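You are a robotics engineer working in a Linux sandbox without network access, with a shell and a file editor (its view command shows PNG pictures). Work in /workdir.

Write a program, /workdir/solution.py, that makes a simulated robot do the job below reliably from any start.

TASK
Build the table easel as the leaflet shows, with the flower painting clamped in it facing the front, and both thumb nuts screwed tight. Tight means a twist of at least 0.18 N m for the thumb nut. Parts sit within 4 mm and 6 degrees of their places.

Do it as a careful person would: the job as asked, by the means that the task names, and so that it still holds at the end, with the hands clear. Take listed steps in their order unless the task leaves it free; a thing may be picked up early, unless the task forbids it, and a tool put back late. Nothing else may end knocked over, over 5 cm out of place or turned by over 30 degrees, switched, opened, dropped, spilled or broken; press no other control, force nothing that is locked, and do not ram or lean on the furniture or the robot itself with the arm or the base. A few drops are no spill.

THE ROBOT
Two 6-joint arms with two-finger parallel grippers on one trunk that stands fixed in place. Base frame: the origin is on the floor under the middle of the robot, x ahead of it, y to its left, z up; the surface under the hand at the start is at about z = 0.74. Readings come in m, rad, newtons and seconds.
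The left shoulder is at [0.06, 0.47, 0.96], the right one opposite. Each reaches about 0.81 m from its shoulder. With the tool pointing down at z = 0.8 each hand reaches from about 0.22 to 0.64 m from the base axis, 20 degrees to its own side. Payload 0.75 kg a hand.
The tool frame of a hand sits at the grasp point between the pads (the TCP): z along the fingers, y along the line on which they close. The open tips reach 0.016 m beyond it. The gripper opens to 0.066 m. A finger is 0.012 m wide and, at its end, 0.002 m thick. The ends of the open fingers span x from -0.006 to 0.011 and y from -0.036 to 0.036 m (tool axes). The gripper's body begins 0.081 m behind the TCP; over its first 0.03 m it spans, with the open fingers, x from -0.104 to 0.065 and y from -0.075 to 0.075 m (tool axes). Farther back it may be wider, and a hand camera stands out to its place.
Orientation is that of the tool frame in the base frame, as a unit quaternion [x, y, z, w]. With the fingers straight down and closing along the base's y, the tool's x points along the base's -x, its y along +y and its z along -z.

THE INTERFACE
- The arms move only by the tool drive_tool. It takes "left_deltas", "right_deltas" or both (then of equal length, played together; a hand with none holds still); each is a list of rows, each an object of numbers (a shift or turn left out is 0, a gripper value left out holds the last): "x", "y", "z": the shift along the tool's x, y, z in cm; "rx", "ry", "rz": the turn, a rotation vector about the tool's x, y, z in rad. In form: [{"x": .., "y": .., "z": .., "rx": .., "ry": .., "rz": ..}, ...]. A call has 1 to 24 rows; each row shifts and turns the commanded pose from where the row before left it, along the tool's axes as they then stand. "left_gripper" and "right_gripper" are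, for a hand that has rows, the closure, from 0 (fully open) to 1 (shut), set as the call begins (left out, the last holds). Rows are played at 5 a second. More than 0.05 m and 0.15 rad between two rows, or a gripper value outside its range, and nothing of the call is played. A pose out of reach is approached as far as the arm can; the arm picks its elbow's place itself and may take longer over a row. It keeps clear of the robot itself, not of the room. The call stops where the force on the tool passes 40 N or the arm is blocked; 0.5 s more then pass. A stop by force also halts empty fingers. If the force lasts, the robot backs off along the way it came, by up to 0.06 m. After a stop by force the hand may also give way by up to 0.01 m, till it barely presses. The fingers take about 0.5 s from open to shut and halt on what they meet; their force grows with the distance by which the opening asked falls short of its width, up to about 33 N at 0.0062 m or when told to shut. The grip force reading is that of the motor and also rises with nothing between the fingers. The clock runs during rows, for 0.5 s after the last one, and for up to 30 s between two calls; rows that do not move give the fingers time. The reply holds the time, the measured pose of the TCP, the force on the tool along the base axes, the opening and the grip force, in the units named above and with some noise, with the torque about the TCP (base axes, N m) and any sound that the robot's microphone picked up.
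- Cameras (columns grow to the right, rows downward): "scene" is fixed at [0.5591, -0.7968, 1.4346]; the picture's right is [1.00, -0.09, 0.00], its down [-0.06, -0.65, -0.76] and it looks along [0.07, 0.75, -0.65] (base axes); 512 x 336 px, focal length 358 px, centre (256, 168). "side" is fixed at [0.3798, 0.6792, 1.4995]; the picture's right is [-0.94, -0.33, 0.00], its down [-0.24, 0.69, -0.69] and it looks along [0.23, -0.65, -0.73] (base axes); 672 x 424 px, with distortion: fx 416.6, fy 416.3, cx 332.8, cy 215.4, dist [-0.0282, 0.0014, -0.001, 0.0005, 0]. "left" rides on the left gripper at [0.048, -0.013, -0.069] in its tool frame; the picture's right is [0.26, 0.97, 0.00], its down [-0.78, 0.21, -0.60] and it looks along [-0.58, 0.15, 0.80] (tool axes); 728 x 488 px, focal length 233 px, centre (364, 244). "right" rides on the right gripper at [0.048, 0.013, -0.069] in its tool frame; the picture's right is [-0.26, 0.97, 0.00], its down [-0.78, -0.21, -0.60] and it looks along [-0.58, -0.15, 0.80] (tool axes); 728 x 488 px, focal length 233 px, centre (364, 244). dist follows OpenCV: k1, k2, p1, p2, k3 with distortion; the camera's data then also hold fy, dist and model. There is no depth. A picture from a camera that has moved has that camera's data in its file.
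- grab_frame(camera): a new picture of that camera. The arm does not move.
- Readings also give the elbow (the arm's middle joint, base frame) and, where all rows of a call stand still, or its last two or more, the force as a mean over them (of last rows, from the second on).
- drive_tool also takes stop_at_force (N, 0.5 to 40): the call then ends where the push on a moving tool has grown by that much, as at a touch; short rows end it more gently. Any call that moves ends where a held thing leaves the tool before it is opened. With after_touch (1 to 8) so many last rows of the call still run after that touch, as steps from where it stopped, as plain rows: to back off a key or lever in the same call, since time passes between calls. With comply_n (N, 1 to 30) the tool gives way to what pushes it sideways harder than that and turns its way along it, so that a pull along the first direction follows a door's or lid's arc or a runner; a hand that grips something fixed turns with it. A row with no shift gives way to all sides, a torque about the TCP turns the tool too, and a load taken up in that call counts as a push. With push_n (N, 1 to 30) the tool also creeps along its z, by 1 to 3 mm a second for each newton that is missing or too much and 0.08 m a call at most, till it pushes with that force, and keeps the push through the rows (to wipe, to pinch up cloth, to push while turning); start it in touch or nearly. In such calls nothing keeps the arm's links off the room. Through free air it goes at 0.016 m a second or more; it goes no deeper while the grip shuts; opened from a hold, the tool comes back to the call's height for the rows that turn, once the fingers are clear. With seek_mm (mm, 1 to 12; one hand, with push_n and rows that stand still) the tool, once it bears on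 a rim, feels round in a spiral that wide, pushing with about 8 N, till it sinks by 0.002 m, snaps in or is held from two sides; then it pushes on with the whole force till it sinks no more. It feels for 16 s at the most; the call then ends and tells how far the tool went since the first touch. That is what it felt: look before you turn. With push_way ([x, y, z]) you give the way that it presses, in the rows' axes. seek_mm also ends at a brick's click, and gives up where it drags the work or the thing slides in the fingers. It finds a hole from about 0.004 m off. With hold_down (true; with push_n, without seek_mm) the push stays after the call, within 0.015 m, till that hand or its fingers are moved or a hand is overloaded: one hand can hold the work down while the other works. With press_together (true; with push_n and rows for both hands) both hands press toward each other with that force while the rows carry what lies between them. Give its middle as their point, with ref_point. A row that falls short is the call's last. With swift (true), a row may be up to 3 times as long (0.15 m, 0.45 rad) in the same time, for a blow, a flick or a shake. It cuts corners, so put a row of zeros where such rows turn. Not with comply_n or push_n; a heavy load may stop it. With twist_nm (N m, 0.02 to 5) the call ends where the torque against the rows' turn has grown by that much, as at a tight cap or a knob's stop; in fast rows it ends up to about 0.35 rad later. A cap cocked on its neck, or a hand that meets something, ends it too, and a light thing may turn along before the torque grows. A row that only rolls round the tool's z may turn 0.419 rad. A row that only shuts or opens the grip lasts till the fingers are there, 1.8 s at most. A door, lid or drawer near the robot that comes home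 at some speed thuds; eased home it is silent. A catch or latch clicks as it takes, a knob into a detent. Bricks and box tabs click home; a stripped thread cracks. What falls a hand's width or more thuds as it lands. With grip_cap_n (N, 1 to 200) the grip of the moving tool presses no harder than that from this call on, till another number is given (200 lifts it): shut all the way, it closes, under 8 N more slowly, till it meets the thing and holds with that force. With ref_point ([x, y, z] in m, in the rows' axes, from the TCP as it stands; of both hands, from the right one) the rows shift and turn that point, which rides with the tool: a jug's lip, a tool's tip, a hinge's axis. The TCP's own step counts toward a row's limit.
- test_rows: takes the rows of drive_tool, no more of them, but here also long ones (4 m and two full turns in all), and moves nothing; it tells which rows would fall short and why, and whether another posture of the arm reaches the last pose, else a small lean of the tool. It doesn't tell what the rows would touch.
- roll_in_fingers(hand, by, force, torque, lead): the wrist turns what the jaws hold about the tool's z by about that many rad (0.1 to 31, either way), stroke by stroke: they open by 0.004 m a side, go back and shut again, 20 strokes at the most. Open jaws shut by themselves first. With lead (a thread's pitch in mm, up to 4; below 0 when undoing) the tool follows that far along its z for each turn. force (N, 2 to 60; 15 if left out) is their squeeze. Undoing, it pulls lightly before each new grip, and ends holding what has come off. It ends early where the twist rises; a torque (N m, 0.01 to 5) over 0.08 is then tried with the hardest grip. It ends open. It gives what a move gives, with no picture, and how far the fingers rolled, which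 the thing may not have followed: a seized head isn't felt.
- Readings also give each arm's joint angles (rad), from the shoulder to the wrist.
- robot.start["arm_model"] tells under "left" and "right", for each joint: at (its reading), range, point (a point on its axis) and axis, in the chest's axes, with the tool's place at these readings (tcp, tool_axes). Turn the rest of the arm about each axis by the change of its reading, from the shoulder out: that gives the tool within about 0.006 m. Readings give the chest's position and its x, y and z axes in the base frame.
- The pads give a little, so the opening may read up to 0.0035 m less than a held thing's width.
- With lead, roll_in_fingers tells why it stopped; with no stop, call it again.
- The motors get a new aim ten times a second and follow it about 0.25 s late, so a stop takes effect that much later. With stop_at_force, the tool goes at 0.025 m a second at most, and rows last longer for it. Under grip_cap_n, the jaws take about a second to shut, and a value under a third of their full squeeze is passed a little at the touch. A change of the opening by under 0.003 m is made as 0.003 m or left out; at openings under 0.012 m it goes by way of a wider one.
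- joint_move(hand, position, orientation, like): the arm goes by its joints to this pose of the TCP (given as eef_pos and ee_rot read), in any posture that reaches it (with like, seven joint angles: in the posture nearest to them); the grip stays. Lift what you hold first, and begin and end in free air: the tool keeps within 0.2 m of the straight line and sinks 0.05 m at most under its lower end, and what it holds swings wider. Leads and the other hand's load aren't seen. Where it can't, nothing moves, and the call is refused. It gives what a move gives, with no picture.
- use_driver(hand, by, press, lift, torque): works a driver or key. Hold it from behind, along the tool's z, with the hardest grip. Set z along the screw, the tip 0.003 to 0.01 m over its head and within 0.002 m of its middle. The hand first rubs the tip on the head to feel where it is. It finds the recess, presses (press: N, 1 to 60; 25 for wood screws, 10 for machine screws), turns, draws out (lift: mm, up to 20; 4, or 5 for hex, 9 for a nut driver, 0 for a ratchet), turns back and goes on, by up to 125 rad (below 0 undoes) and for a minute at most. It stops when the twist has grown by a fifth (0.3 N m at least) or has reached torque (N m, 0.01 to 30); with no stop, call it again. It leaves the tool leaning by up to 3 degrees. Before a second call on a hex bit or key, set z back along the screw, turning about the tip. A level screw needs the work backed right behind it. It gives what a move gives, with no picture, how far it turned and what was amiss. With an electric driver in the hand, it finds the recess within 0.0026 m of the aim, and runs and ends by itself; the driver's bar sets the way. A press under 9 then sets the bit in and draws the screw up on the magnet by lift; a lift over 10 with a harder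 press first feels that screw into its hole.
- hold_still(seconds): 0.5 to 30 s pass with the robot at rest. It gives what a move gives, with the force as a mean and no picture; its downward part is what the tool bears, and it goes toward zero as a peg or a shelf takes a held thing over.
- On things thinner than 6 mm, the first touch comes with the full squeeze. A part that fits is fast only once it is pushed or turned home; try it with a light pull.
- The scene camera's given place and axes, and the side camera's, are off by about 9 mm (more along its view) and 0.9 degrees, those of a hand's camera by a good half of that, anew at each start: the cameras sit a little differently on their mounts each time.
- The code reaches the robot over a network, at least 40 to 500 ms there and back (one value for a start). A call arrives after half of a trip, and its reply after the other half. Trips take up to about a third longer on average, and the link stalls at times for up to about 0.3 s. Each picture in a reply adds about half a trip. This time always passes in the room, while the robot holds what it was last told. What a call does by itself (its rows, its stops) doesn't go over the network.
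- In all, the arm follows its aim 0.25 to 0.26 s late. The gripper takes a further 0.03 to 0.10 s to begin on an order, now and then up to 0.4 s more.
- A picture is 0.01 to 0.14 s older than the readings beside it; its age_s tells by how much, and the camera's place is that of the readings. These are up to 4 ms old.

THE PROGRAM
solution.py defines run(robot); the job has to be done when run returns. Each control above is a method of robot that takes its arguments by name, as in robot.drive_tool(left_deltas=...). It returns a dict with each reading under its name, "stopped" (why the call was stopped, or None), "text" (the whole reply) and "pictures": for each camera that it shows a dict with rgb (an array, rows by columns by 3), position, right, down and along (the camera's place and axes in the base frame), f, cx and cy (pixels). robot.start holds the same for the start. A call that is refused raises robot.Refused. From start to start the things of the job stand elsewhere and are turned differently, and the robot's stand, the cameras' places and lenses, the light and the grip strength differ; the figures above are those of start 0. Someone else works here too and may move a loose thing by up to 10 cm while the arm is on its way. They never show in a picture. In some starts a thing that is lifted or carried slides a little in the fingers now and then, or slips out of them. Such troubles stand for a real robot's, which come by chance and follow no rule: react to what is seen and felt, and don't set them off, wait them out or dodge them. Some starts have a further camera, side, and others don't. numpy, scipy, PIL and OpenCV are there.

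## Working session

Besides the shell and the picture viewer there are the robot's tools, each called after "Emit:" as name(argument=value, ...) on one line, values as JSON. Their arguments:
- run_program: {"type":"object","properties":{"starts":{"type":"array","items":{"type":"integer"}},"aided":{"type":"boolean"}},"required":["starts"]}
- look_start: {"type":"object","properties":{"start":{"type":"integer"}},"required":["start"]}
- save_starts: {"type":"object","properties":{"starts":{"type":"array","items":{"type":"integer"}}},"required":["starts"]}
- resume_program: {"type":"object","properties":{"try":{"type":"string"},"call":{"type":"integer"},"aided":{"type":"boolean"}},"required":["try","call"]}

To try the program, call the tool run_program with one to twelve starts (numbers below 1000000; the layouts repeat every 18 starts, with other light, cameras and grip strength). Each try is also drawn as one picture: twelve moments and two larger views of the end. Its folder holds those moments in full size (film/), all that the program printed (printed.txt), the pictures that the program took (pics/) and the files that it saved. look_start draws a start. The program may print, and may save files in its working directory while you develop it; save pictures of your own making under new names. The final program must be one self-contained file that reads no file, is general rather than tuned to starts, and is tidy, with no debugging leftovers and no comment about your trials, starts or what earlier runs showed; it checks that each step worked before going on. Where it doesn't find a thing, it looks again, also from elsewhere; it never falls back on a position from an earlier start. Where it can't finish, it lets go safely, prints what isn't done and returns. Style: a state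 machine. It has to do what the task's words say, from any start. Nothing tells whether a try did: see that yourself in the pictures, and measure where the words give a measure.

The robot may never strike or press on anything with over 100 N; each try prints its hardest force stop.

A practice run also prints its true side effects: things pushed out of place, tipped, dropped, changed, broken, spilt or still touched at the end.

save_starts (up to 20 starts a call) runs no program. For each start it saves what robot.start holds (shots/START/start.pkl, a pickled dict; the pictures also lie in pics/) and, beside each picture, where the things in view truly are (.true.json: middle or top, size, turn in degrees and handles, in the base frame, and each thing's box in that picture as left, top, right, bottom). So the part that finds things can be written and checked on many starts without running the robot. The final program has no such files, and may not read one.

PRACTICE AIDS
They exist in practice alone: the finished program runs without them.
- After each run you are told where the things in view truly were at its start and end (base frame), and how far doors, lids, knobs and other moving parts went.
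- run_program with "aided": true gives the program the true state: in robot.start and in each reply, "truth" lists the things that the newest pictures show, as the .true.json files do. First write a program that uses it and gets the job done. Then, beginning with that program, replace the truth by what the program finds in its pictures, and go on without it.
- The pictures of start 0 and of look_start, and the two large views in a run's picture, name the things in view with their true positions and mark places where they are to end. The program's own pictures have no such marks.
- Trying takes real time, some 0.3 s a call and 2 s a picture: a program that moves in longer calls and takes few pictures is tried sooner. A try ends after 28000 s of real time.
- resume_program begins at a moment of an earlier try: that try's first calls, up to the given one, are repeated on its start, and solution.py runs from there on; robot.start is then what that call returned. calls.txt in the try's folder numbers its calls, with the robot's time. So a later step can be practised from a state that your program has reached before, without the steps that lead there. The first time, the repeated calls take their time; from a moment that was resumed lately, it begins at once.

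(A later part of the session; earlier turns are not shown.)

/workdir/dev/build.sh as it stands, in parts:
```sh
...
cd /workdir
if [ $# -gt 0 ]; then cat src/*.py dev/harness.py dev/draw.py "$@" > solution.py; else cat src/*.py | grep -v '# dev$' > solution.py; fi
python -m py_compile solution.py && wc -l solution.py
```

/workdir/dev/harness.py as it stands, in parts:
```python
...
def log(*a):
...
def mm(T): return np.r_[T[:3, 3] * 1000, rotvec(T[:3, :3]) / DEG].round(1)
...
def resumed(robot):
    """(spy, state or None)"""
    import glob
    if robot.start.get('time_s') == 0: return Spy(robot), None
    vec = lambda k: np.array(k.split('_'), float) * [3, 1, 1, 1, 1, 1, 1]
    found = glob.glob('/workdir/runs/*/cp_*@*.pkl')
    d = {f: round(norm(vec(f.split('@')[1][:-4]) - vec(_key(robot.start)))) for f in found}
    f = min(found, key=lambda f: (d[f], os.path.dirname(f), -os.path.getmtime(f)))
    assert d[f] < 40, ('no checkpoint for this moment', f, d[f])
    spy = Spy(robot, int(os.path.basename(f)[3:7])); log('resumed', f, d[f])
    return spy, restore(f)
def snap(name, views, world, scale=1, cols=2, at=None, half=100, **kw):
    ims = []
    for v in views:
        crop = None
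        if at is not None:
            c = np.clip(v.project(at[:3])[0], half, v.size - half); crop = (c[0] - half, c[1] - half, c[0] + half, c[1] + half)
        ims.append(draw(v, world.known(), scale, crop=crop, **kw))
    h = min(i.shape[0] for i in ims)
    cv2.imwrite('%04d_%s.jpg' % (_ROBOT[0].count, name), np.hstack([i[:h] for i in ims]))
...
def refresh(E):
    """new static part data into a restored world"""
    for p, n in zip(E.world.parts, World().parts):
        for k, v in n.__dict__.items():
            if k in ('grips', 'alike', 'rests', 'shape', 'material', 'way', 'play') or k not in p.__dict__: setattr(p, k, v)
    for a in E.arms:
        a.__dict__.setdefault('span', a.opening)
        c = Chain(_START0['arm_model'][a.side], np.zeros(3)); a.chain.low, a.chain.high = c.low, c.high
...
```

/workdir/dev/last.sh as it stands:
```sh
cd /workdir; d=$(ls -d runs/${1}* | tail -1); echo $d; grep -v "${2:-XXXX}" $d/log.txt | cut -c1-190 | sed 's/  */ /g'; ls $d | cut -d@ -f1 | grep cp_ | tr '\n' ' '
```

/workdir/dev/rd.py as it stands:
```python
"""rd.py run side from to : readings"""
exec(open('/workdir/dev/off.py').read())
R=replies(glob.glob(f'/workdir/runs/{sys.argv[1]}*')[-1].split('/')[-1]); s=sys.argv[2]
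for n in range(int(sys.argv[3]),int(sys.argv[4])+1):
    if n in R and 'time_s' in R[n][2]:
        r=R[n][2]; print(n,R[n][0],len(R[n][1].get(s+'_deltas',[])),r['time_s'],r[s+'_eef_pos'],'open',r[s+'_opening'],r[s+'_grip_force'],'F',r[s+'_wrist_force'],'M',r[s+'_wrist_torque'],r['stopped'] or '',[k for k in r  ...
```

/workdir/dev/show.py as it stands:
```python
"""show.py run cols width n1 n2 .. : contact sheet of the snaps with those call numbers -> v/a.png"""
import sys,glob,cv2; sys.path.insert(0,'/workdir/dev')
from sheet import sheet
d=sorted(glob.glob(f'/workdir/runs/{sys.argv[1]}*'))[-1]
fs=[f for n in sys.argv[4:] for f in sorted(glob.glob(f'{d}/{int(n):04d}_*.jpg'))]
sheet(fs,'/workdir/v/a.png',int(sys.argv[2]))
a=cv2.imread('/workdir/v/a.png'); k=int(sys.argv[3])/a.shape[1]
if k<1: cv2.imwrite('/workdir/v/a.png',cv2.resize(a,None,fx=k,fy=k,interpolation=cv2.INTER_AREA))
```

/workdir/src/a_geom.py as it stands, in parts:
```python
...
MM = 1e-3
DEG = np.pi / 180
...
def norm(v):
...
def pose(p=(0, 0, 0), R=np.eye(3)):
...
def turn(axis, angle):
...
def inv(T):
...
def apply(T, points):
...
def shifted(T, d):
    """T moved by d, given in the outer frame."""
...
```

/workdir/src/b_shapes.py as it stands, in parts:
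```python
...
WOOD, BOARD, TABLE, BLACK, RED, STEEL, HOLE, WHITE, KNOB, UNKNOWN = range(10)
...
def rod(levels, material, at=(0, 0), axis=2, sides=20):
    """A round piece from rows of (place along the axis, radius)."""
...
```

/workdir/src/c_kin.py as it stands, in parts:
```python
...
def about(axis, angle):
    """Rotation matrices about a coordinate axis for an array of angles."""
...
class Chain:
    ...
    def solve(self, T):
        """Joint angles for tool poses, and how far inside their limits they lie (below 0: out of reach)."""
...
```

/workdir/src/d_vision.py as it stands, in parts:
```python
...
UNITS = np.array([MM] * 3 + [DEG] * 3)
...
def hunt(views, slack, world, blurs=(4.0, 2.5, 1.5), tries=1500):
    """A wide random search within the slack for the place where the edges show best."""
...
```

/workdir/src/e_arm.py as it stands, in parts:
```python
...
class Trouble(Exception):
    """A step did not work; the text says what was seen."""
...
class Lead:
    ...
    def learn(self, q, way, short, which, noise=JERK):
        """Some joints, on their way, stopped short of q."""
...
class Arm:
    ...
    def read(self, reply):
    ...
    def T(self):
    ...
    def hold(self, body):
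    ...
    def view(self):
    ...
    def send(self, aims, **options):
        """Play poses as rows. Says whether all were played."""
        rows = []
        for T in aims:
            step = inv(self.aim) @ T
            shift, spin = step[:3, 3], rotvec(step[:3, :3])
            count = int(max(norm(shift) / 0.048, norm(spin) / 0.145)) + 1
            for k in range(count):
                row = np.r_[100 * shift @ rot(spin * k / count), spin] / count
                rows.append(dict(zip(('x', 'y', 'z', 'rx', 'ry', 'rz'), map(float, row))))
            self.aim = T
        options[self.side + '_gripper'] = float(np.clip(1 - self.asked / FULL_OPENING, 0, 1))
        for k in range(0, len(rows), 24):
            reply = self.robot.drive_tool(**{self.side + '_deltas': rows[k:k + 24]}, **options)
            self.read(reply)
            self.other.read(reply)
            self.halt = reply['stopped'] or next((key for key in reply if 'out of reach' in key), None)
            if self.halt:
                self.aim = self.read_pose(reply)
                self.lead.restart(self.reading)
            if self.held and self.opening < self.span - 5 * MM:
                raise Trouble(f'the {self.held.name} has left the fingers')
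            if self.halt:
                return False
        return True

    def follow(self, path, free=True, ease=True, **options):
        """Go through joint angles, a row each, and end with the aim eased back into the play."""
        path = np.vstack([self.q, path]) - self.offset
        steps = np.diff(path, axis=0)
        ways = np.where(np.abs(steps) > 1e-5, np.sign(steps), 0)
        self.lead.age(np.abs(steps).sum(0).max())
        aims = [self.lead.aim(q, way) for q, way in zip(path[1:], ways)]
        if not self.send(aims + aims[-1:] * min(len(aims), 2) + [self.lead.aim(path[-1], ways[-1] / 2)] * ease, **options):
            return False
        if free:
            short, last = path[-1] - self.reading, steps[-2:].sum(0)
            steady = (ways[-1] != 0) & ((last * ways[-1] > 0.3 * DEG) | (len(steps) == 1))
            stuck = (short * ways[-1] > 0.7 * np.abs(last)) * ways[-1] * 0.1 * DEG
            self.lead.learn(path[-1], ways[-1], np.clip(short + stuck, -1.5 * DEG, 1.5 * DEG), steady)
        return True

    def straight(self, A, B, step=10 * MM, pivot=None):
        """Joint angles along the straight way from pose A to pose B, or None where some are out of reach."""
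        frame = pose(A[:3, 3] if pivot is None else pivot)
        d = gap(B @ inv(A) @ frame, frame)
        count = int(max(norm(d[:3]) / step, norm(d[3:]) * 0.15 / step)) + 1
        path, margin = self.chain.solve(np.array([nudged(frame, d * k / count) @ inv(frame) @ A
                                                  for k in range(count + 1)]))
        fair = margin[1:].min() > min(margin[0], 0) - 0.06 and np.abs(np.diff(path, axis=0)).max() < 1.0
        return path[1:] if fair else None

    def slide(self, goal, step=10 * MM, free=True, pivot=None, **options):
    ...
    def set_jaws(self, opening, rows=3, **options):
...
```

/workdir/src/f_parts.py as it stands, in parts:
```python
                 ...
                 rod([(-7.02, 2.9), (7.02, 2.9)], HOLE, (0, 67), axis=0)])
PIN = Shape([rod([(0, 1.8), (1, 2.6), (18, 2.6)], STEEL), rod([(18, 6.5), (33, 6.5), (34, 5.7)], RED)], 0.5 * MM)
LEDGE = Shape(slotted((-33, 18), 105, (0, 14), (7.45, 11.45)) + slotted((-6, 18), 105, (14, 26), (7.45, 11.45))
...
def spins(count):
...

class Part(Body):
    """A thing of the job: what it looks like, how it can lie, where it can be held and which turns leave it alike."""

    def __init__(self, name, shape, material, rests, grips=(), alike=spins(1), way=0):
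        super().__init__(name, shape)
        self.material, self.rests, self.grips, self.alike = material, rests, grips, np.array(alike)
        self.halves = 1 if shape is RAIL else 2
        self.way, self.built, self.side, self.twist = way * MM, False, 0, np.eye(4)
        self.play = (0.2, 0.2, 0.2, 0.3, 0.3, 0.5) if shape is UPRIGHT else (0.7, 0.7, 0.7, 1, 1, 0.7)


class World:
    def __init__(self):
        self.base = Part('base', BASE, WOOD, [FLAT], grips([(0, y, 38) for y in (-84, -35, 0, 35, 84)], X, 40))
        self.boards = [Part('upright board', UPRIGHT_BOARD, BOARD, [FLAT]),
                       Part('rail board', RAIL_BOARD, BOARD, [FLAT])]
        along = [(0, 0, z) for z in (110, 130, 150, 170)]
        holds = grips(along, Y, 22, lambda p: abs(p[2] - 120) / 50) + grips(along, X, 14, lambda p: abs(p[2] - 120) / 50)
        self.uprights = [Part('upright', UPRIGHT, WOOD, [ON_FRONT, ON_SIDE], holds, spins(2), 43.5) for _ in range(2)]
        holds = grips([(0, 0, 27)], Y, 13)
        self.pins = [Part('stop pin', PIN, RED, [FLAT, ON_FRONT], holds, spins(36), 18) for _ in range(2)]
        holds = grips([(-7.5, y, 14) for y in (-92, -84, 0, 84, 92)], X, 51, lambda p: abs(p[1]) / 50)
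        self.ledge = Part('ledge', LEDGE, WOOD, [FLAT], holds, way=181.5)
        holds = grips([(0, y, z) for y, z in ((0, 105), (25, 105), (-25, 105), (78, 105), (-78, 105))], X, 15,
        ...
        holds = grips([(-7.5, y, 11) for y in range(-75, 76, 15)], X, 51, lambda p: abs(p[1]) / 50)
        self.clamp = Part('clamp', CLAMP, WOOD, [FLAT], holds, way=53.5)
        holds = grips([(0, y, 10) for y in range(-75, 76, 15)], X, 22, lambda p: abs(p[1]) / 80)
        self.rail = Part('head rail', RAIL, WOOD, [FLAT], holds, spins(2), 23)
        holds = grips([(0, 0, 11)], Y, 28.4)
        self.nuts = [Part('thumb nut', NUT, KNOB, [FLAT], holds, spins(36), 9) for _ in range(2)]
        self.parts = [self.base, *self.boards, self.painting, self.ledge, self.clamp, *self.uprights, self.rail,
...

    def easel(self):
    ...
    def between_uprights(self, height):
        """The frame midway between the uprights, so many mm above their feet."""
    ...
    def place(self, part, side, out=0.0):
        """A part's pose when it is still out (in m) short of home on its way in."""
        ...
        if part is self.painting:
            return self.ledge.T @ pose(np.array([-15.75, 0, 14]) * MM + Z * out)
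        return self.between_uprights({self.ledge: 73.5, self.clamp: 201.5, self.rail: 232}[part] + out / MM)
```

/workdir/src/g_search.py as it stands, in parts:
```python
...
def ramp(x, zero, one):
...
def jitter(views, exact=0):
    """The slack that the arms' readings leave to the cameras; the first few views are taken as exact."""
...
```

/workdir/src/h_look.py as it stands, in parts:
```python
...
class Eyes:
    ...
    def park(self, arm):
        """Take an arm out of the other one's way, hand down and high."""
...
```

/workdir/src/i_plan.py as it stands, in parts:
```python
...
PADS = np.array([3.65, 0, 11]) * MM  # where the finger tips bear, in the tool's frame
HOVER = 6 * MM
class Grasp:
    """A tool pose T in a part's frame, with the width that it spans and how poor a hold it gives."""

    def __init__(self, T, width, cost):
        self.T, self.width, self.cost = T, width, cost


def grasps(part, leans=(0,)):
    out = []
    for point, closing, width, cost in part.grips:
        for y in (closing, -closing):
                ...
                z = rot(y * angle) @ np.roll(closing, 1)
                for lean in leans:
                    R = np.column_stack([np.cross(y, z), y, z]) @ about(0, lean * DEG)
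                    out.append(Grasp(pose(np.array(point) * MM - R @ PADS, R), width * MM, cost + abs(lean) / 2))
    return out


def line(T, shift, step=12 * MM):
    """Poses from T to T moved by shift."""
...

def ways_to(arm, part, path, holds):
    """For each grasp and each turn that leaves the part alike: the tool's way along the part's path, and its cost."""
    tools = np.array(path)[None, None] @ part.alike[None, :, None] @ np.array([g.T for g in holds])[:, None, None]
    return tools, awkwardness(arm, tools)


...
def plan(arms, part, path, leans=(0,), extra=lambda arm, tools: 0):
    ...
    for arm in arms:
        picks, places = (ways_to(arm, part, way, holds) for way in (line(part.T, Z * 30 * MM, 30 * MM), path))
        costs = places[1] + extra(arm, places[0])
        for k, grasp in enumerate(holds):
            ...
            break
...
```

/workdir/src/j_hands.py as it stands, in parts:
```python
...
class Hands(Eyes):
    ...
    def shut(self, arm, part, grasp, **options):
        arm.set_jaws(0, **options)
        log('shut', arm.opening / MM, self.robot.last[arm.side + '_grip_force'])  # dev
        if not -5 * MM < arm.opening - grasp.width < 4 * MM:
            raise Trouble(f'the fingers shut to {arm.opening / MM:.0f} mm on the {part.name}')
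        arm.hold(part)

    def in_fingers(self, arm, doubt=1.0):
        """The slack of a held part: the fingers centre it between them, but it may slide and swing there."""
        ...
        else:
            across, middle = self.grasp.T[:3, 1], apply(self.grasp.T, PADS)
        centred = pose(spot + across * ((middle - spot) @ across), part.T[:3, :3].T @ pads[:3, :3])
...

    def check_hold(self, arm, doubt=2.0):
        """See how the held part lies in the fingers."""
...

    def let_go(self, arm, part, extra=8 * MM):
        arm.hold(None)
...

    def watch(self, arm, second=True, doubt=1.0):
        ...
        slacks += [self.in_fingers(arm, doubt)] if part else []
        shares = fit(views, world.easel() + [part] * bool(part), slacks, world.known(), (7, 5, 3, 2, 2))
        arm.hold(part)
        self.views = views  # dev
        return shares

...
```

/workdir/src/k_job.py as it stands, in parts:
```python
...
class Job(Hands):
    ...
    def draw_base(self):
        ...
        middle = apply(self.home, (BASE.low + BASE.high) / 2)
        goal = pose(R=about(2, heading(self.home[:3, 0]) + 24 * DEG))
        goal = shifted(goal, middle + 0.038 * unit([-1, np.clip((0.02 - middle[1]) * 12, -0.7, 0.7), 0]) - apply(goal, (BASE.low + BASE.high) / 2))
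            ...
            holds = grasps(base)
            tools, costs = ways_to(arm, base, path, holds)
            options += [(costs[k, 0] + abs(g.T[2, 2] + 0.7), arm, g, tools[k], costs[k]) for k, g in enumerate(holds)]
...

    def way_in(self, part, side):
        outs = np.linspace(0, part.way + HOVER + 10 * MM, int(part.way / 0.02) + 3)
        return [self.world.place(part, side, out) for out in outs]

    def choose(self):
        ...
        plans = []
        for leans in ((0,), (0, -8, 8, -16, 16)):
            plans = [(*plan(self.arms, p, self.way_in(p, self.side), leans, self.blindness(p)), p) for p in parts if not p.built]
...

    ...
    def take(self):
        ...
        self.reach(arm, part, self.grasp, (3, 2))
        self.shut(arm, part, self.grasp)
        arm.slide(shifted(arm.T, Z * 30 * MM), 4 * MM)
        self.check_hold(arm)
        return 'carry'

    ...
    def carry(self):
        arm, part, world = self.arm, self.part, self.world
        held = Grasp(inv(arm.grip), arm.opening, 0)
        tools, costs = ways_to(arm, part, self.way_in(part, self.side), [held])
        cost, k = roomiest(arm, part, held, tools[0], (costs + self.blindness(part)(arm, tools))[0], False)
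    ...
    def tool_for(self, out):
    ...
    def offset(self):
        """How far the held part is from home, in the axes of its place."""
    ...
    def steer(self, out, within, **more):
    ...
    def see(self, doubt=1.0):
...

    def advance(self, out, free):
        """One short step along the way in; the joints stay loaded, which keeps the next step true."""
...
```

View /workdir/v/a.png

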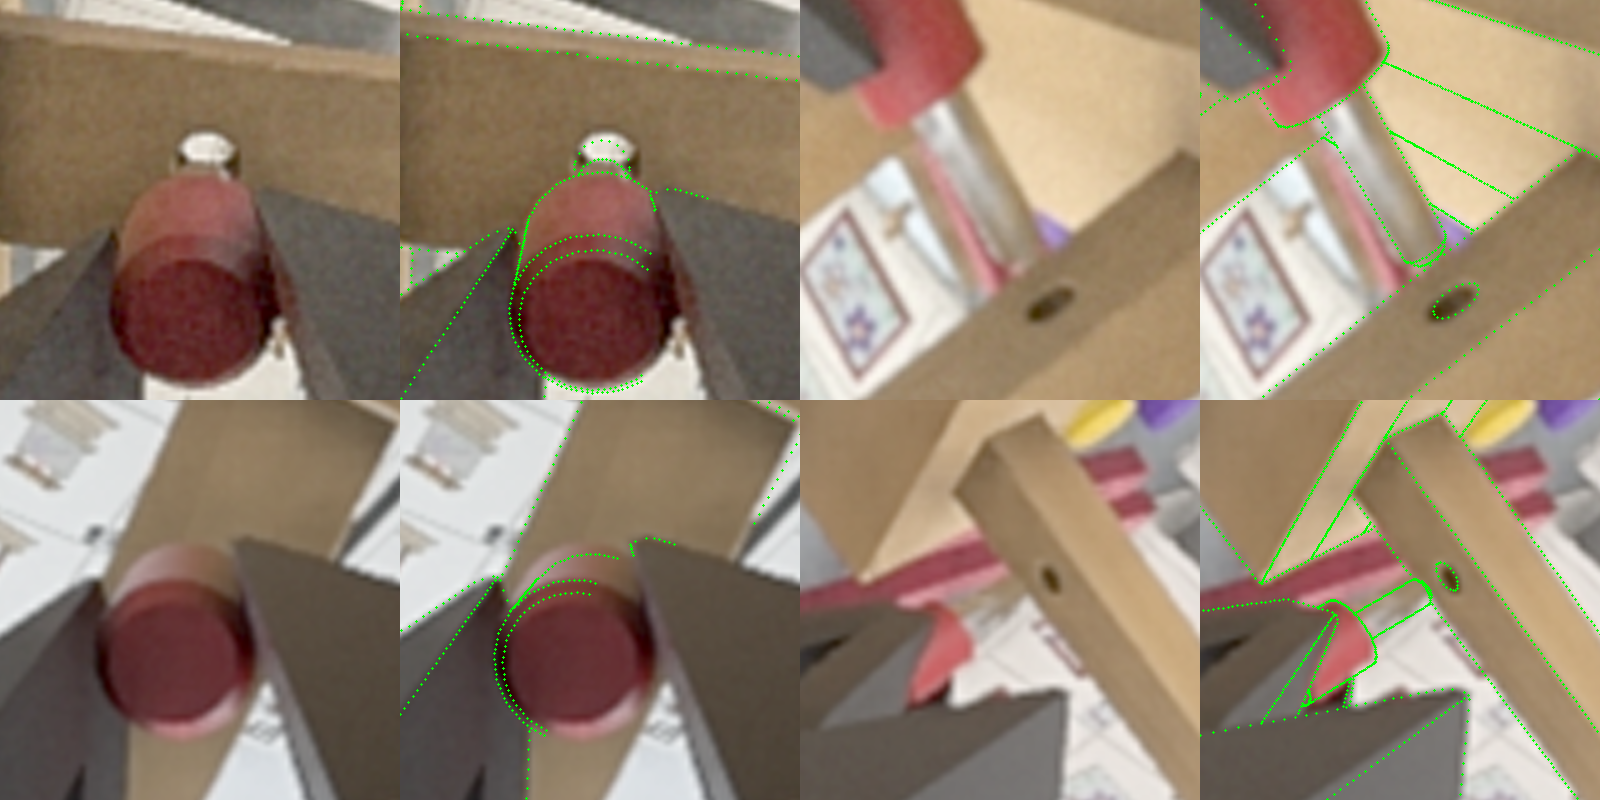

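```bash
cd /workdir
python - <<'E'
p='src/e_arm.py'; s=open(p).read()
a=s.index("        if free:\n            short, last"); b=s.index("    def straight(")
s=s[:a]+'''        short, last = path[-1] - self.reading, steps[-2:].sum(0)
        steady = (ways[-1] != 0) & ((last * ways[-1] > 0.3 * DEG) | (len(steps) == 1))
        stuck = (short * ways[-1] > 0.7 * np.abs(last)) * ways[-1] * 0.1 * DEG
        self.lesson = path[-1], ways[-1], np.clip(short + stuck, -1.5 * DEG, 1.5 * DEG), steady
        if free:
            self.lead.learn(*self.lesson)
        return True

'''+s[b:]
open(p,'w').write(s)

p='src/f_parts.py'; s=open(p).read()
s=s.replace("rod([(0, 1.8), (1, 2.6), (18, 2.6)], STEEL), rod([(18, 6.5), (33, 6.5), (34, 5.7)], RED)","rod([(0, 1.5), (2.5, 2.6), (18, 2.6)], STEEL), rod([(18, 6.5), (32.4, 6.5), (34, 5.3)], RED)")
s=s.replace("alike=spins(1), way=0):","alike=spins(1), fit=None):")
s=s.replace("self.way, self.built, self.side, self.twist = way * MM, False, 0, np.eye(4)","self.fit, self.built, self.side, self.twist = fit, False, 0, np.eye(4)")
s=s.replace("spins(2), 43.5)","spins(2), Fit(43.5, 43.5, 5, 1.6, 12))").replace("spins(36), 18)","spins(36), Fit(18, 18, 3, 1.2, 3))")
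s=s.replace("way=181.5)","fit=Fit(181.5, 158.5, 8, 2.5, 8))").replace("way=12)","fit=Fit(12, 12, 4, 1.2, 5))").replace("way=53.5)","fit=Fit(53.5, 30.5, 8, 2.5, 8))")
s=s.replace("spins(2), 23)","spins(2), Fit(23, 23, 4, 1.3, 6))").replace("spins(36), 9)","spins(36), Fit(9, 9, 1, 1.0, 3))")
s=s.replace('''class Part(Body):''','''class Fit:
    """How a part goes home, in mm.

    Short of home by way it is clear of everything, at mouth it must be within gate of its line, and once it is depth
    farther in it is guided. The hand's aim may lead it by push.
    """

    def __init__(self, way, mouth, depth, gate, push):
        self.way, self.mouth, self.depth, self.gate, self.push = np.array([way, mouth, depth, gate, push]) * MM


class Part(Body):''')
open(p,'w').write(s)

p='src/j_hands.py'; s=open(p).read()
a=s.index('    def check_hold('); b=s.index('    def let_go(')
s=s[:a]+'''    def find_in_fingers(self, arm, views):
        """Fit the held part where it was, and where a wide search puts it; keep the clearly better of the two."""
        part, known, results = arm.held, self.world.known(), []
        for doubt in (1, 4):
            if doubt > 1:
                hunt(views, self.in_fingers(arm, doubt), known)
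            share, points = fit(views, [part], [self.in_fingers(arm, 1)] + jitter(views, 1), known)[part]
            results.append((share - 0.12 * (doubt > 1), part.T))
            if share > 0.75:
                break
        before = arm.grip  # dev
        share, part.T = max(results, key=lambda r: r[0])
        arm.hold(part)
        log('hold', [round(float(r[0]), 2) for r in results], points, mm(pose(-PADS) @ arm.grip @ inv(before) @ pose(PADS)))  # dev
        return share

'''+s[b:]
s=s.replace("""        shares = fit(views, world.easel() + [part] * bool(part), slacks, world.known(), (7, 5, 3, 2, 2))
""","""        shares = fit(views, world.easel() + [part] * bool(part), slacks, world.known(), (7, 5, 3, 2, 2))
        if part and shares[part][0] < 0.6 and doubt > 1:
            self.find_in_fingers(arm, views)
""")
open(p,'w').write(s)

p='src/k_job.py'; s=open(p).read()
s=s.replace("part.way","part.fit.way")
s=s.replace("        self.check_hold(arm)\n","        if len(part.alike) <= 2:\n            self.find_in_fingers(arm, [arm.view()])\n")
s=s.replace("return apply(self.world.place(part, self.side, part.fit.way), points)","return apply(self.world.place(part, self.side, part.fit.mouth), points)")
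a=s.index('    def advance(')
s=s[:a]+'''    def advance(self, step, free=False):
        """One short step along the way in. The joints stay loaded, which keeps the next step true."""
        arm, before = self.arm, self.offset()[2]
        arm.follow([arm.chain.solve(self.tool_for(before - step))[0]], False, ease=False)
        if free or before - self.offset()[2] > 0.7 * step:
            arm.lead.learn(*arm.lesson)
        log('  in', round((before - step) / MM, 1), self.offset() / UNITS, self.arm.force)  # dev
        return self.offset()

    def align(self):
        self.see(2.0)
        for _ in range(3):
            self.steer(self.part.fit.way + HOVER, (1.5, 1.5, 2, 1, 1, 1.5))
            if norm((self.offset() - self.see(1.5))[:3]) < 0.7 * MM:
                break
        return 'enter'

    def enter(self):
        fit, d = self.part.fit, self.offset()
        for run in range(24):
            while d[2] > fit.mouth + 1.7 * MM:
                d = self.advance(np.clip((d[2] - fit.mouth) / 3, 2 * MM, 6 * MM), True)
            if norm(d[:2]) < fit.gate:
                push = 2 * MM
                for _ in range(int(fit.push / MM)):
                    before, d = d[2], self.advance(push)
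                    push = min(push + 2 * MM * (before - d[2] < push / 2), fit.push)
                    if d[2] < fit.mouth - fit.depth - 0.5 * MM:
                        break
                if self.see()[2] < fit.mouth - fit.depth + 0.5 * MM:
                    return 'insert'
            self.arm.slide(self.tool_for(fit.mouth + HOVER + 2 * MM), free=False)
            d = self.see() if run % 3 == 2 else self.offset()
        raise Trouble(f'the {self.part.name} does not enter')

    def insert(self):
        fit, d = self.part.fit, self.offset()
        push, stalls, seen = 3 * MM, 0, d[2]
        while d[2] > -1 * MM and stalls < 3:
            before, d = d[2], self.advance(min(push, d[2] + 3 * MM))
            stalls = stalls + 1 if before - d[2] < 0.4 * MM and (push >= fit.push or d[2] < 2 * MM) else 0
            push = min(push + 2 * MM, fit.push if before - d[2] < push / 2 else min(fit.push, 6 * MM))
            if seen - d[2] > 13 * fit.depth or seen > 6 * MM > d[2]:
                d = self.see()
                seen = d[2]
        self.arm.follow([self.arm.q], False)
        return 'release'

    def release(self):
        arm, part = self.arm, self.part
        self.let_go(arm, part)
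        part.built, part.side, part.twist = True, self.side, self.twist
        part.T = self.world.place(part, self.side) @ self.twist
        self.steps.pop(0)
        self.see()
        for each in (arm.other, arm):
            self.park(each)
        return 'choose'
'''
s=s.replace("24 * DEG","22 * DEG")
open(p,'w').write(s)
p='dev/harness.py'; s=open(p).read()
s=s.replace("'material', 'way', 'play')","'material', 'fit', 'play')").replace("    h = min(i.shape[0] for i in ims)","    if not ims: return\n    h = min(i.shape[0] for i in ims)")
open(p,'w').write(s)
E
echo "0 choose8" > dev/stop.txt; dev/build.sh dev/main.py; ls runs/027_start[24] | grep 'cp_.*\(choose2\|take2\)' | cut -d@ -f1
```

```text
1758 solution.py
cp_0229_choose2
cp_0229_take2
cp_0272_choose2
cp_0272_take2
```

Emit:
resume_program(try="027_start2", call=229)

```text
start 2: the program ran to its end; ended at 1097 s after 382 calls; force stops 0; side effects: easel canvas is still touched; picture: runs/028_start2/film.png
truly, at the start (base frame, m): easel upright middle [0.551, -0.224, 0.763], turned 176.0 degrees; stop pin middle [0.433, -0.296, 0.757], turned -103.0 degrees; easel upright middle [0.615, -0.228, 0.763], turned 176.0 degrees; stop pin middle [0.44, -0.35, 0.765], turned 61.0 degrees; easel ledge middle [0.487, 0.348, 0.761], turned -94.0 degrees; flower painting middle [0.682, 0.336, 0.808], turned -94.0 degrees; canvas clamp middle [0.568, 0.343, 0.757], turned -94.0 degrees; head rail middle [0.634, 0.339, 0.755], turned -94.0 degrees; thumb nut middle [0.463, -0.251, 0.756], turned -36.0 degrees; thumb nut middle [0.475, -0.312, 0.756], turned 86.0 degrees; rail board middle [0.578, 0.342, 0.754], turned -94.0 degrees; upright board middle [0.543, -0.223, 0.754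], turned -94.0 degrees; easel base middle [0.594, 0.045, 0.765], turned -90.0 degrees
truly, at the end (base frame, m): easel upright middle [0.554, 0.101, 0.875], turned -61.0 degrees; stop pin middle [0.608, -0.006, 0.814], turned 113.0 degrees; easel upright middle [0.613, -0.003, 0.875], turned -61.0 degrees; stop pin middle [0.539, 0.092, 0.811], turned 109.0 degrees; easel ledge middle [0.578, 0.046, 0.832], turned -61.0 degrees; flower painting middle [0.551, 0.035, 0.903], turned -60.0 degrees; canvas clamp middle [0.581, 0.335, 0.757], turned -89.0 degrees; head rail middle [0.647, 0.335, 0.755], turned -90.0 degrees; thumb nut middle [0.463, -0.251, 0.756], turned -36.0 degrees; thumb nut middle [0.475, -0.312, 0.756], turned 86.0 degrees; easel base middle [0.581, 0.048, 0.765], turned -61.0 degrees; upright board middle [0.543, -0.223, 0.754], turned -94.0 degrees; violet bottle cap middle [0.731, -0.084, 0.746], turned -21.0 degrees; white bottle cap middle [0.759, -0.019, 0.746], turned 77.0 degrees; yellow bottle cap middle [0.794, -0.085, 0.746], turned -99.0 degrees; white bottle cap middle [0.823, -0.02, 0.746], turned -132.0 degrees
```

```bash
cd /workdir && dev/last.sh 028 ' in \|reach\|at grasp\|STATE [ctar]' | cut -c1-130| head -70
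```

```text
runs/028_start2
[229] resumed /workdir/runs/027_start2/cp_0229_take2@5135_3845_3892_10421_3813_-3933_10428.pkl 5
[242] shut 11.5 32.1
[243] carry 1.42 31 [ 57.7 59.9 73.3 -144.1 38.4 -155.2]
[252] see [ 2.6 2.2 35.1 -1.3 -0.1 0.6] ba73/400 up80/168 st65/84 11.5
[256] see [ 0.6 -0.6 23.6 -0.6 -0.2 -0.4] ba72/394 up80/162 st73/75 11.5
[257] == STATE enter2
[268] see [ 1. 0.2 14.7 -0.7 -0.7 -0.1] ba75/382 up83/151 st47/69 11.5
[269] == STATE insert2
[274] see [ 0.9 0.2 5.6 0.2 0. -0.3] ba79/344 up81/148 st52/52 11.5
[282] see [-0.5 -0.1 0.7 0.3 -0.7 -0. ] ba81/400 up77/170 up68/41 st56/97 19.6
[287] plan stop pin right 1.5 [ 0. 0. 27.] [ 0.2 -0.9 0.3 -1. -0.2 -0. 0. -0.3 -1. ]
[296] shut 11.5 31.9
[297] carry 1.1 0 [ 50. 52.3 86.1 -139.3 39.9 153.7]
[305] hold [0.56, 0.43] 50 [-0.3 0.6 0.5 -0.2 -0.7 0. ]
[305] see [-0.6 2. 33.8 0.4 -0.5 0. ] ba84/372 up79/239 up57/100 st70/98 st53/53 11.5
[309] hold [0.55, 0.28] 49 [ 0.1 -0. -0.2 -0.1 -0.5 0. ]
[309] see [ 0. 0.2 24.7 0.3 -0.3 -0.2] ba83/400 up75/245 up54/101 st65/105 st50/54 11.5
[310] == STATE enter3
[317] see [ 1.1 0.1 13.5 -0.2 -0.3 -0.2] ba82/400 up74/250 up46/95 st61/123 st32/49 11.5
[318] == STATE insert3
[323] see [ 1.4 0.1 2.4 -0.1 -1. -0.1] ba83/400 up74/251 up46/90 st69/108 st30/40 11.5
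[329] see [ 0. -0. 0.1 -0.1 -0.1 0.1] ba83/400 up71/245 up44/158 st70/65 st70/104 19.6
[332] plan ledge left 1.7 [-7.5 84. 14. ] [ 0. 0.5 -0.9 1. -0.1 0. -0. -0.9 -0.5]
[340] shut 50.6 32.4
[342] hold [0.64, 0.5] 151 [ 0.9 0.4 -1.3 0.2 0.2 -0.3]
[343] carry 0.0 0 [-24.5 17.9 88.9 -63.4 40. 81.2]
[352] see [ 0.8 -0. 192.6 0.6 -0.1 -0.9] ba96/92 up48/250 up69/272 le76/275 50.6
[356] see [ 0. 1. 186.9 0. 0.2 -0.7] ba96/90 up50/231 up70/253 st50/3 le78/285 50.6
[358] see [ -0.2 1.3 187. 0.2 0.1 -0.7] ba97/97 up51/231 up69/252 st72/8 le80/278 50.6
[359] == STATE enter4
[372] see [ -0. 0.1 147.9 0.4 -0.2 -0. ] ba92/127 up57/104 up69/133 st88/24 le88/359 50.6
[373] == STATE insert4
[392] see [ 0.3 -0.7 41.8 -0.3 0.1 0.1] ba90/243 up65/316 up73/238 st50/19 st82/47 le76/187 50.6
[400] see [ 0.1 -0.1 2.5 0.1 0.1 -0.3] ba80/258 up63/294 up68/259 st68/26 le71/175 50.6
[409] see [ 0. -0.9 -0.5 0.1 1.9 -0.1] ba67/257 le84/205 up68/276 up75/234 st71/11 58.4
[413] plan painting left 11.5 [ 0. -25. 105.] [-0.1 -0.9 0.5 -1. -0.1 -0.3 0.3 -0.5 -0.8]
[431] shut 17.0 31.7
[433] hold [0.72, 0.6] 159 [ 2.3 0.1 -1. 6.9 -4.4 -1.6]
[434] carry 0.89 0 [ -38.4 46.6 40.1 -9.9 59.2 -150.8]
[444] hold [0.66, 0.54] 256 [-3. -1.1 -5.7 0.2 5.8 -1.2]
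[444] see [-14.8 -9.8 27.6 -6.2 -0.1 -1.3] ba70/128 le77/151 up58/153 pa39/267 14.3
[452] see [-5.9 -1. 20.9 -1.4 4.7 -3.5] ba48/156 le15/127 up12/136 pa67/280 14.5
[460] see [-0.5 -1.2 19.8 -0.9 2.6 -1. ] ba32/143 le17/127 up21/134 pa63/274 14.5
[468] see [11.8 -1.1 18. 0.9 1.8 0.3] ba21/134 le30/180 up5/165 pa69/233 14.5
[469] == STATE enter5
[479] see [ 6.9 0.2 20.4 -0.9 -6.6 -0.7] ba22/119 le30/117 up14/182 pa70/258 14.0
cp_0243_carry2 cp_0250_align2 cp_0257_enter2 cp_0269_insert2 cp_0278_release2 cp_0287_choose3 cp_0287_take3 cp_0297_carry3 cp_0303
```

```bash
cd /workdir && dev/last.sh 028 | awk -F'[][]' '$2>409 && $2<440' | cut -c1-150; python dev/show.py 028 1 1400 409 444; python dev/rd.py 028 left 428 436 | cut -c1-170
```

```text
[413] == STATE choose5
[413] plan painting left 11.5 [ 0. -25. 105.] [-0.1 -0.9 0.5 -1. -0.1 -0.3 0.3 -0.5 -0.8]
[413] == STATE take5
[417] reach painting 0.85 [-0.5 -0.3 -0.8] [ 0.3 0.3 -1.4 0.3 1.3 -0.1]
[423] reach painting 0.77 [ 0. -0. 0.2] [-0.4 0.7 0.1 -0.1 0.1 0.1]
[430] at grasp [ 0. 0.7 -3.9 0.6 -0.4 0.5]
[431] shut 17.0 31.7
[433] hold [0.72, 0.6] 159 [ 2.3 0.1 -1. 6.9 -4.4 -1.6]
[434] == STATE carry5
[434] carry 0.89 0 [ -38.4 46.6 40.1 -9.9 59.2 -150.8]
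428 drive_tool 3 859.1 [0.677, 0.3189, 0.8572] open 0.0315 0.0 F [1.4, -1.0, -0.8] M [0.04, 0.02, -0.06]  []
429 drive_tool 3 860.6 [0.6761, 0.3177, 0.8586] open 0.0315 0.0 F [-5.2, 0.7, -0.5] M [0.05, 0.0, 0.03]  []
430 drive_tool 3 862.0 [0.6771, 0.3176, 0.8621] open 0.0315 0.1 F [-6.3, 0.7, -0.2] M [-0.01, -0.05, -0.02]  []
431 drive_tool 3 863.5 [0.6775, 0.3177, 0.8632] open 0.017 31.7 F [-3.5, 0.9, 4.0] M [0.17, 0.32, -0.43]  []
432 drive_tool 11 866.5 [0.6787, 0.3181, 0.8876] open 0.0143 32.5 F [7.3, -0.2, -1.3] M [-0.03, 0.01, -0.01]  []
434 hold_still 0 868.2 [0.6778, 0.3179, 0.8879] open 0.0143 31.5 F [1.5, -0.2, -2.1] M [-0.04, -0.02, 0.01]  []
435 drive_tool 24 874.0 [0.5433, 0.3631, 1.0079] open 0.0143 32.0 F [4.2, -0.8, -0.5] M [0.04, 0.03, 0.01]  []
436 drive_tool 24 879.6 [0.4814, 0.1708, 1.0373] open 0.0143 32.0 F [-2.7, 2.4, -1.2] M [0.01, 0.02, -0.01]  []
```

View /workdir/v/a.png

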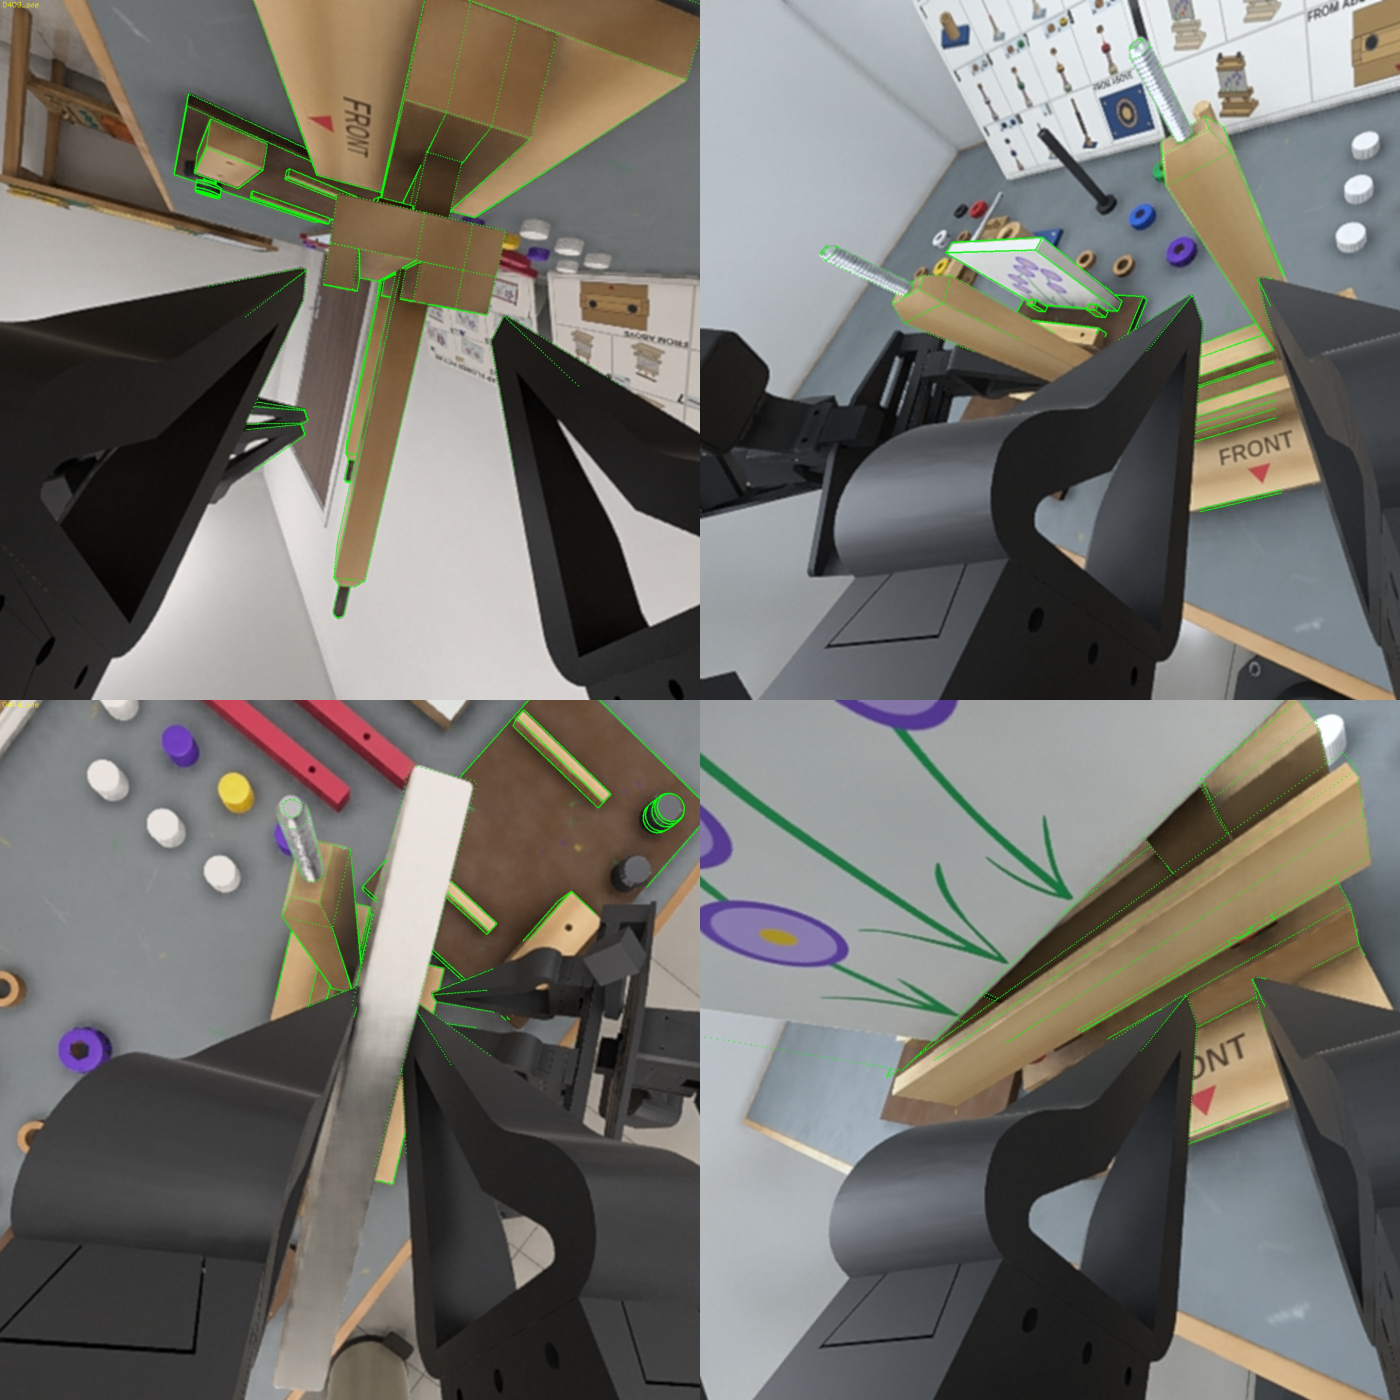

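```bash
cd /workdir && python - <<'E'
p='src/i_plan.py'; s=open(p).read()
s=s.replace('''    """A tool pose T in a part's frame, with the width that it spans and how poor a hold it gives."""

    def __init__(self, T, width, cost):
        self.T, self.width, self.cost = T, width, cost
''','''    """A tool pose T in a part's frame, with the width that it spans and how poor a hold it gives.

    Fingers that come at a lean turn the part as they shut; seated is the tool's pose after that.
    """

    def __init__(self, seated, width, cost=0.0, lean=0.0):
        self.seated, self.width, self.cost, self.lean = seated, width, cost + abs(lean) / 2, lean
        self.T = seated @ pose(PADS) @ turn(X, lean * DEG) @ pose(-PADS)
''')
s=s.replace('''                for lean in leans:
                    R = np.column_stack([np.cross(y, z), y, z]) @ about(0, lean * DEG)
                    out.append(Grasp(pose(np.array(point) * MM - R @ PADS, R), width * MM, cost + abs(lean) / 2))
''','''                R = np.column_stack([np.cross(y, z), y, z])
                out += [Grasp(pose(np.array(point) * MM - R @ PADS, R), width * MM, cost, lean) for lean in leans]
''')
s=s.replace("def ways_to(arm, part, path, holds):","def ways_to(arm, part, path, holds):")
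s=s.replace("@ np.array([g.T for g in holds])[:, None, None]","@ np.array(holds)[:, None, None]")
s=s.replace("""        picks, places = (ways_to(arm, part, way, holds) for way in (line(part.T, Z * 30 * MM, 30 * MM), path))
""","""        picks = ways_to(arm, part, line(part.T, Z * 30 * MM, 30 * MM), [g.T for g in holds])
        places = ways_to(arm, part, path, [g.seated for g in holds])
""")
open(p,'w').write(s)
p='src/j_hands.py'; s=open(p).read()
s=s.replace("self.grasp.T[:3, 1], apply(self.grasp.T, PADS)","self.grasp.seated[:3, 1], apply(self.grasp.seated, PADS)")
open(p,'w').write(s)
p='src/f_parts.py'; s=open(p).read()
s=s.replace("""            return self.ledge.T @ pose(np.array([-15.75, 0, 14]) * MM + Z * out)
""","""            high = out / MM  # it comes from the front, and its foot slides down the uprights into the channel
            back = 1.6 * ramp(high, 3, 9) - 2 * max(high - 19, 0) - 15.5
            return self.between_uprights(87.5 + high) @ pose(X * back * MM, about(1, -2.5 * DEG * ramp(high, 0, 8)))
""").replace("Fit(12, 12, 4, 1.2, 5)","Fit(12, 12, 4, 2.0, 5)")
open(p,'w').write(s)
p='src/k_job.py'; s=open(p).read()
s=s.replace("ways_to(arm, base, path, holds)","ways_to(arm, base, path, [g.T for g in holds])")
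s=s.replace("held = Grasp(inv(arm.grip), arm.opening, 0)","held = Grasp(inv(arm.grip), arm.opening)").replace("self.side), [held])","self.side), [held.T])")
s=s.replace("(0, -8, 8, -16, 16)","(0, -4, 4, -8, 8, -12, 12, -16, 16)")
s=s.replace("""        self.shut(arm, part, self.grasp)
        arm.slide(shifted(arm.T, Z * 30 * MM), 4 * MM)
""","""        self.shut(arm, part, self.grasp, grip_cap_n=10 if self.grasp.lean else 200)
        arm.slide(shifted(arm.T, Z * 30 * MM), 4 * MM)
        if self.grasp.lean:
            arm.set_jaws(0, grip_cap_n=200)
            part.T = part.T @ self.grasp.T @ inv(self.grasp.seated)
            arm.hold(None)
            arm.hold(part)
""")
open(p,'w').write(s)
p='src/j_hands.py'; s=open(p).read()
s=s.replace("""        arm.set_jaws(0, **options)
""","""        arm.set_jaws(0, 6, **options)
""").replace("< 4 * MM:\n            raise Trouble(f'the fingers shut","< (4 + abs(grasp.lean) / 2) * MM:\n            raise Trouble(f'the fingers shut")
open(p,'w').write(s)
p='src/e_arm.py'; s=open(p).read()
s=s.replace("if self.held and self.opening < self.span - 5 * MM:","if self.held and self.opening < 0.6 * self.span:")
open(p,'w').write(s)
p='dev/harness.py'; s=open(p).read()
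s=s.replace("""    f = min(found, key=lambda f: (d[f], os.path.dirname(f), -os.path.getmtime(f)))""","""    f = min(found, key=lambda f: (d[f], os.path.dirname(f), os.path.getmtime(f)))""")
open(p,'w').write(s)
E
dev/build.sh dev/main.py
```

```text
1769 solution.py
```

Emit:
resume_program(try="028_start2", call=413)

```text
start 2: the program ran to its end; ended at 1129 s after 163 calls; force stops 0; side effects: none; picture: runs/029_start2/film.png
truly, at the start (base frame, m): easel upright middle [0.551, -0.224, 0.763], turned 176.0 degrees; stop pin middle [0.433, -0.296, 0.757], turned -103.0 degrees; easel upright middle [0.615, -0.228, 0.763], turned 176.0 degrees; stop pin middle [0.44, -0.35, 0.765], turned 61.0 degrees; easel ledge middle [0.487, 0.348, 0.761], turned -94.0 degrees; flower painting middle [0.682, 0.336, 0.808], turned -94.0 degrees; canvas clamp middle [0.568, 0.343, 0.757], turned -94.0 degrees; head rail middle [0.634, 0.339, 0.755], turned -94.0 degrees; thumb nut middle [0.463, -0.251, 0.756], turned -36.0 degrees; thumb nut middle [0.475, -0.312, 0.756], turned 86.0 degrees; rail board middle [0.578, 0.342, 0.754], turned -94.0 degrees; upright board middle [0.543, -0.223, 0.754], turned -94.0 degrees; easel base middle [0.594, 0.045, 0.765], turned -90.0 degrees
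truly, at the end (base frame, m): easel upright middle [0.547, 0.103, 0.876], turned -66.0 degrees; stop pin middle [0.591, -0.008, 0.815], turned 109.0 degrees; easel upright middle [0.596, -0.006, 0.876], turned -66.0 degrees; stop pin middle [0.541, 0.101, 0.814], turned 113.0 degrees; easel ledge middle [0.565, 0.046, 0.834], turned -66.0 degrees; flower painting middle [0.556, 0.043, 0.894], turned -66.0 degrees; canvas clamp middle [0.564, 0.045, 0.958], turned -66.0 degrees; head rail middle [0.571, 0.048, 0.987], turned -66.0 degrees; thumb nut middle [0.463, -0.251, 0.756], turned -36.0 degrees; thumb nut middle [0.475, -0.312, 0.756], turned 86.0 degrees; rail board middle [0.578, 0.342, 0.754], turned -92.0 degrees; upright board middle [0.543, -0.223, 0.754], turned -94.0 degrees
```

```bash
cd /workdir && dev/last.sh 029 ' in \|reach\|STATE [ctar]' | cut -c1-130| head -70
```

```text
runs/029_start2
[413] resumed /workdir/runs/028_start2/cp_0413_choose5@8338_3832_3910_10416_3818_-3931_10424.pkl 4
[413] plan painting left 10.4 [ 0. -25. 105.] [-0.1 -0.8 0.6 -1. -0.1 -0.2 0.2 -0.6 -0.8]
[424] at grasp [ 0.1 0. -0.5 0. -0.2 0. ]
[425] shut 17.5 9.2
[428] hold [0.98] 200 [ 0.3 2.3 1.2 -2.3 1. 0.5]
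[429] carry 1.17 0 [ -39.3 42. 49.3 -14.3 54.5 -149.2]
[439] see [ 3.8 0.3 28.8 -1.5 -1.4 0.7] ba66/173 le82/183 up58/193 st61/10 pa81/252 14.0
[443] see [ 0. 0.5 16.8 0.3 -0.8 -0.2] ba67/186 le74/128 up55/192 st71/11 pa92/267 14.0
[444] == STATE enter5
[451] see [ 2.2 2.4 1.2 1.2 -1.9 -0.1] ba74/212 le77/128 up5/17 up54/183 st66/12 pa82/243 14.0
[452] == STATE insert5
[458] see [ 0.4 1.3 -1.1 -0.2 -0.6 -0.1] ba76/230 pa66/238 le70/174 up41/52 up45/134 st63/8 22.1
[462] plan clamp left 1.0 [-7.5 0. 11. ] [-0.1 -0.7 0.7 -1. 0.1 -0. -0. -0.7 -0.7]
[470] at grasp [ 0.2 -0.1 -0.3 0.3 -0.2 0.3]
[471] shut 50.1 32.6
[473] hold [0.9] 200 [ 0.1 0. -0.3 0. -0. 0.2]
[474] carry 0.18 0 [ -33.1 35.8 52.7 -27.7 54.2 -139. ]
[483] see [ 1.2 -0. 66.7 0.4 -0.7 0.5] ba78/43 pa95/144 le80/47 up41/38 up60/124 cl82/287 50.1
[486] see [ 0.3 0.6 59.9 0. -0. 0.1] ba84/41 pa95/145 le80/47 up50/43 up57/103 cl78/300 50.1
[487] == STATE enter6
[500] see [ 0.2 0.1 20.9 -0.3 0.7 -0. ] ba82/47 pa36/65 le80/47 up27/93 up39/100 cl76/309 50.1
[501] == STATE insert6
[507] see [0.3 0. 1.4 0.1 0.1 0. ] ba94/48 pa80/18 le72/48 up50/173 up58/225 cl85/238 50.1
[514] see [-0.2 -0.6 -0.8 -0. 1.6 -0. ] ba90/73 pa83/15 le73/49 cl90/225 up47/143 up49/196 58.2
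[518] plan head rail left 2.6 [ 0. -15. 10.] [-0.1 -0.8 0.6 -1. 0.1 -0. -0. -0.6 -0.8]
[526] at grasp [ 0.6 -0.1 -0.5 0.1 -0.1 -0.2]
[527] shut 20.9 32.0
[529] hold [0.87] 200 [-0.2 0.6 0.2 0.1 0. -0.2]
[530] carry 0.59 1 [ -32.9 38.6 44.4 -20.6 65.3 -144. ]
[538] see [-0.4 0.7 38.5 0.1 -1.2 0. ] ba80/158 pa68/26 le97/123 cl94/209 up35/92 he63/379 20.7
[544] see [ 1.4 -0.5 29.9 -0. -0.2 0.1] ba81/161 pa65/26 le97/124 cl92/213 up29/93 he66/381 20.7
[548] see [-0.3 -0. 28.9 0.1 0.3 0. ] ba82/159 pa68/26 le97/125 cl93/215 up37/88 he71/378 20.7
[549] == STATE enter7
[555] see [ 0. 0.3 17.2 0. 0.2 -0.3] ba82/160 pa67/28 le95/121 cl93/212 up24/74 he76/321 20.7
[556] == STATE insert7
[563] see [-0.6 1.6 2.6 0.2 0.9 0.6] ba80/161 pa67/28 le96/122 cl91/164 up42/11 up34/60 he61/237 20.7
[572] see [ 0.3 -0.3 -0. 0.3 0.1 -0.7] ba79/161 pa65/26 le95/126 cl82/204 up23/10 up51/59 he72/226 28.8
cp_0413_take5 cp_0429_carry5 cp_0437_align5 cp_0444_enter5 cp_0452_insert5 cp_0454_release5 cp_0462_choose6 cp_0462_take6 cp_0474_
```

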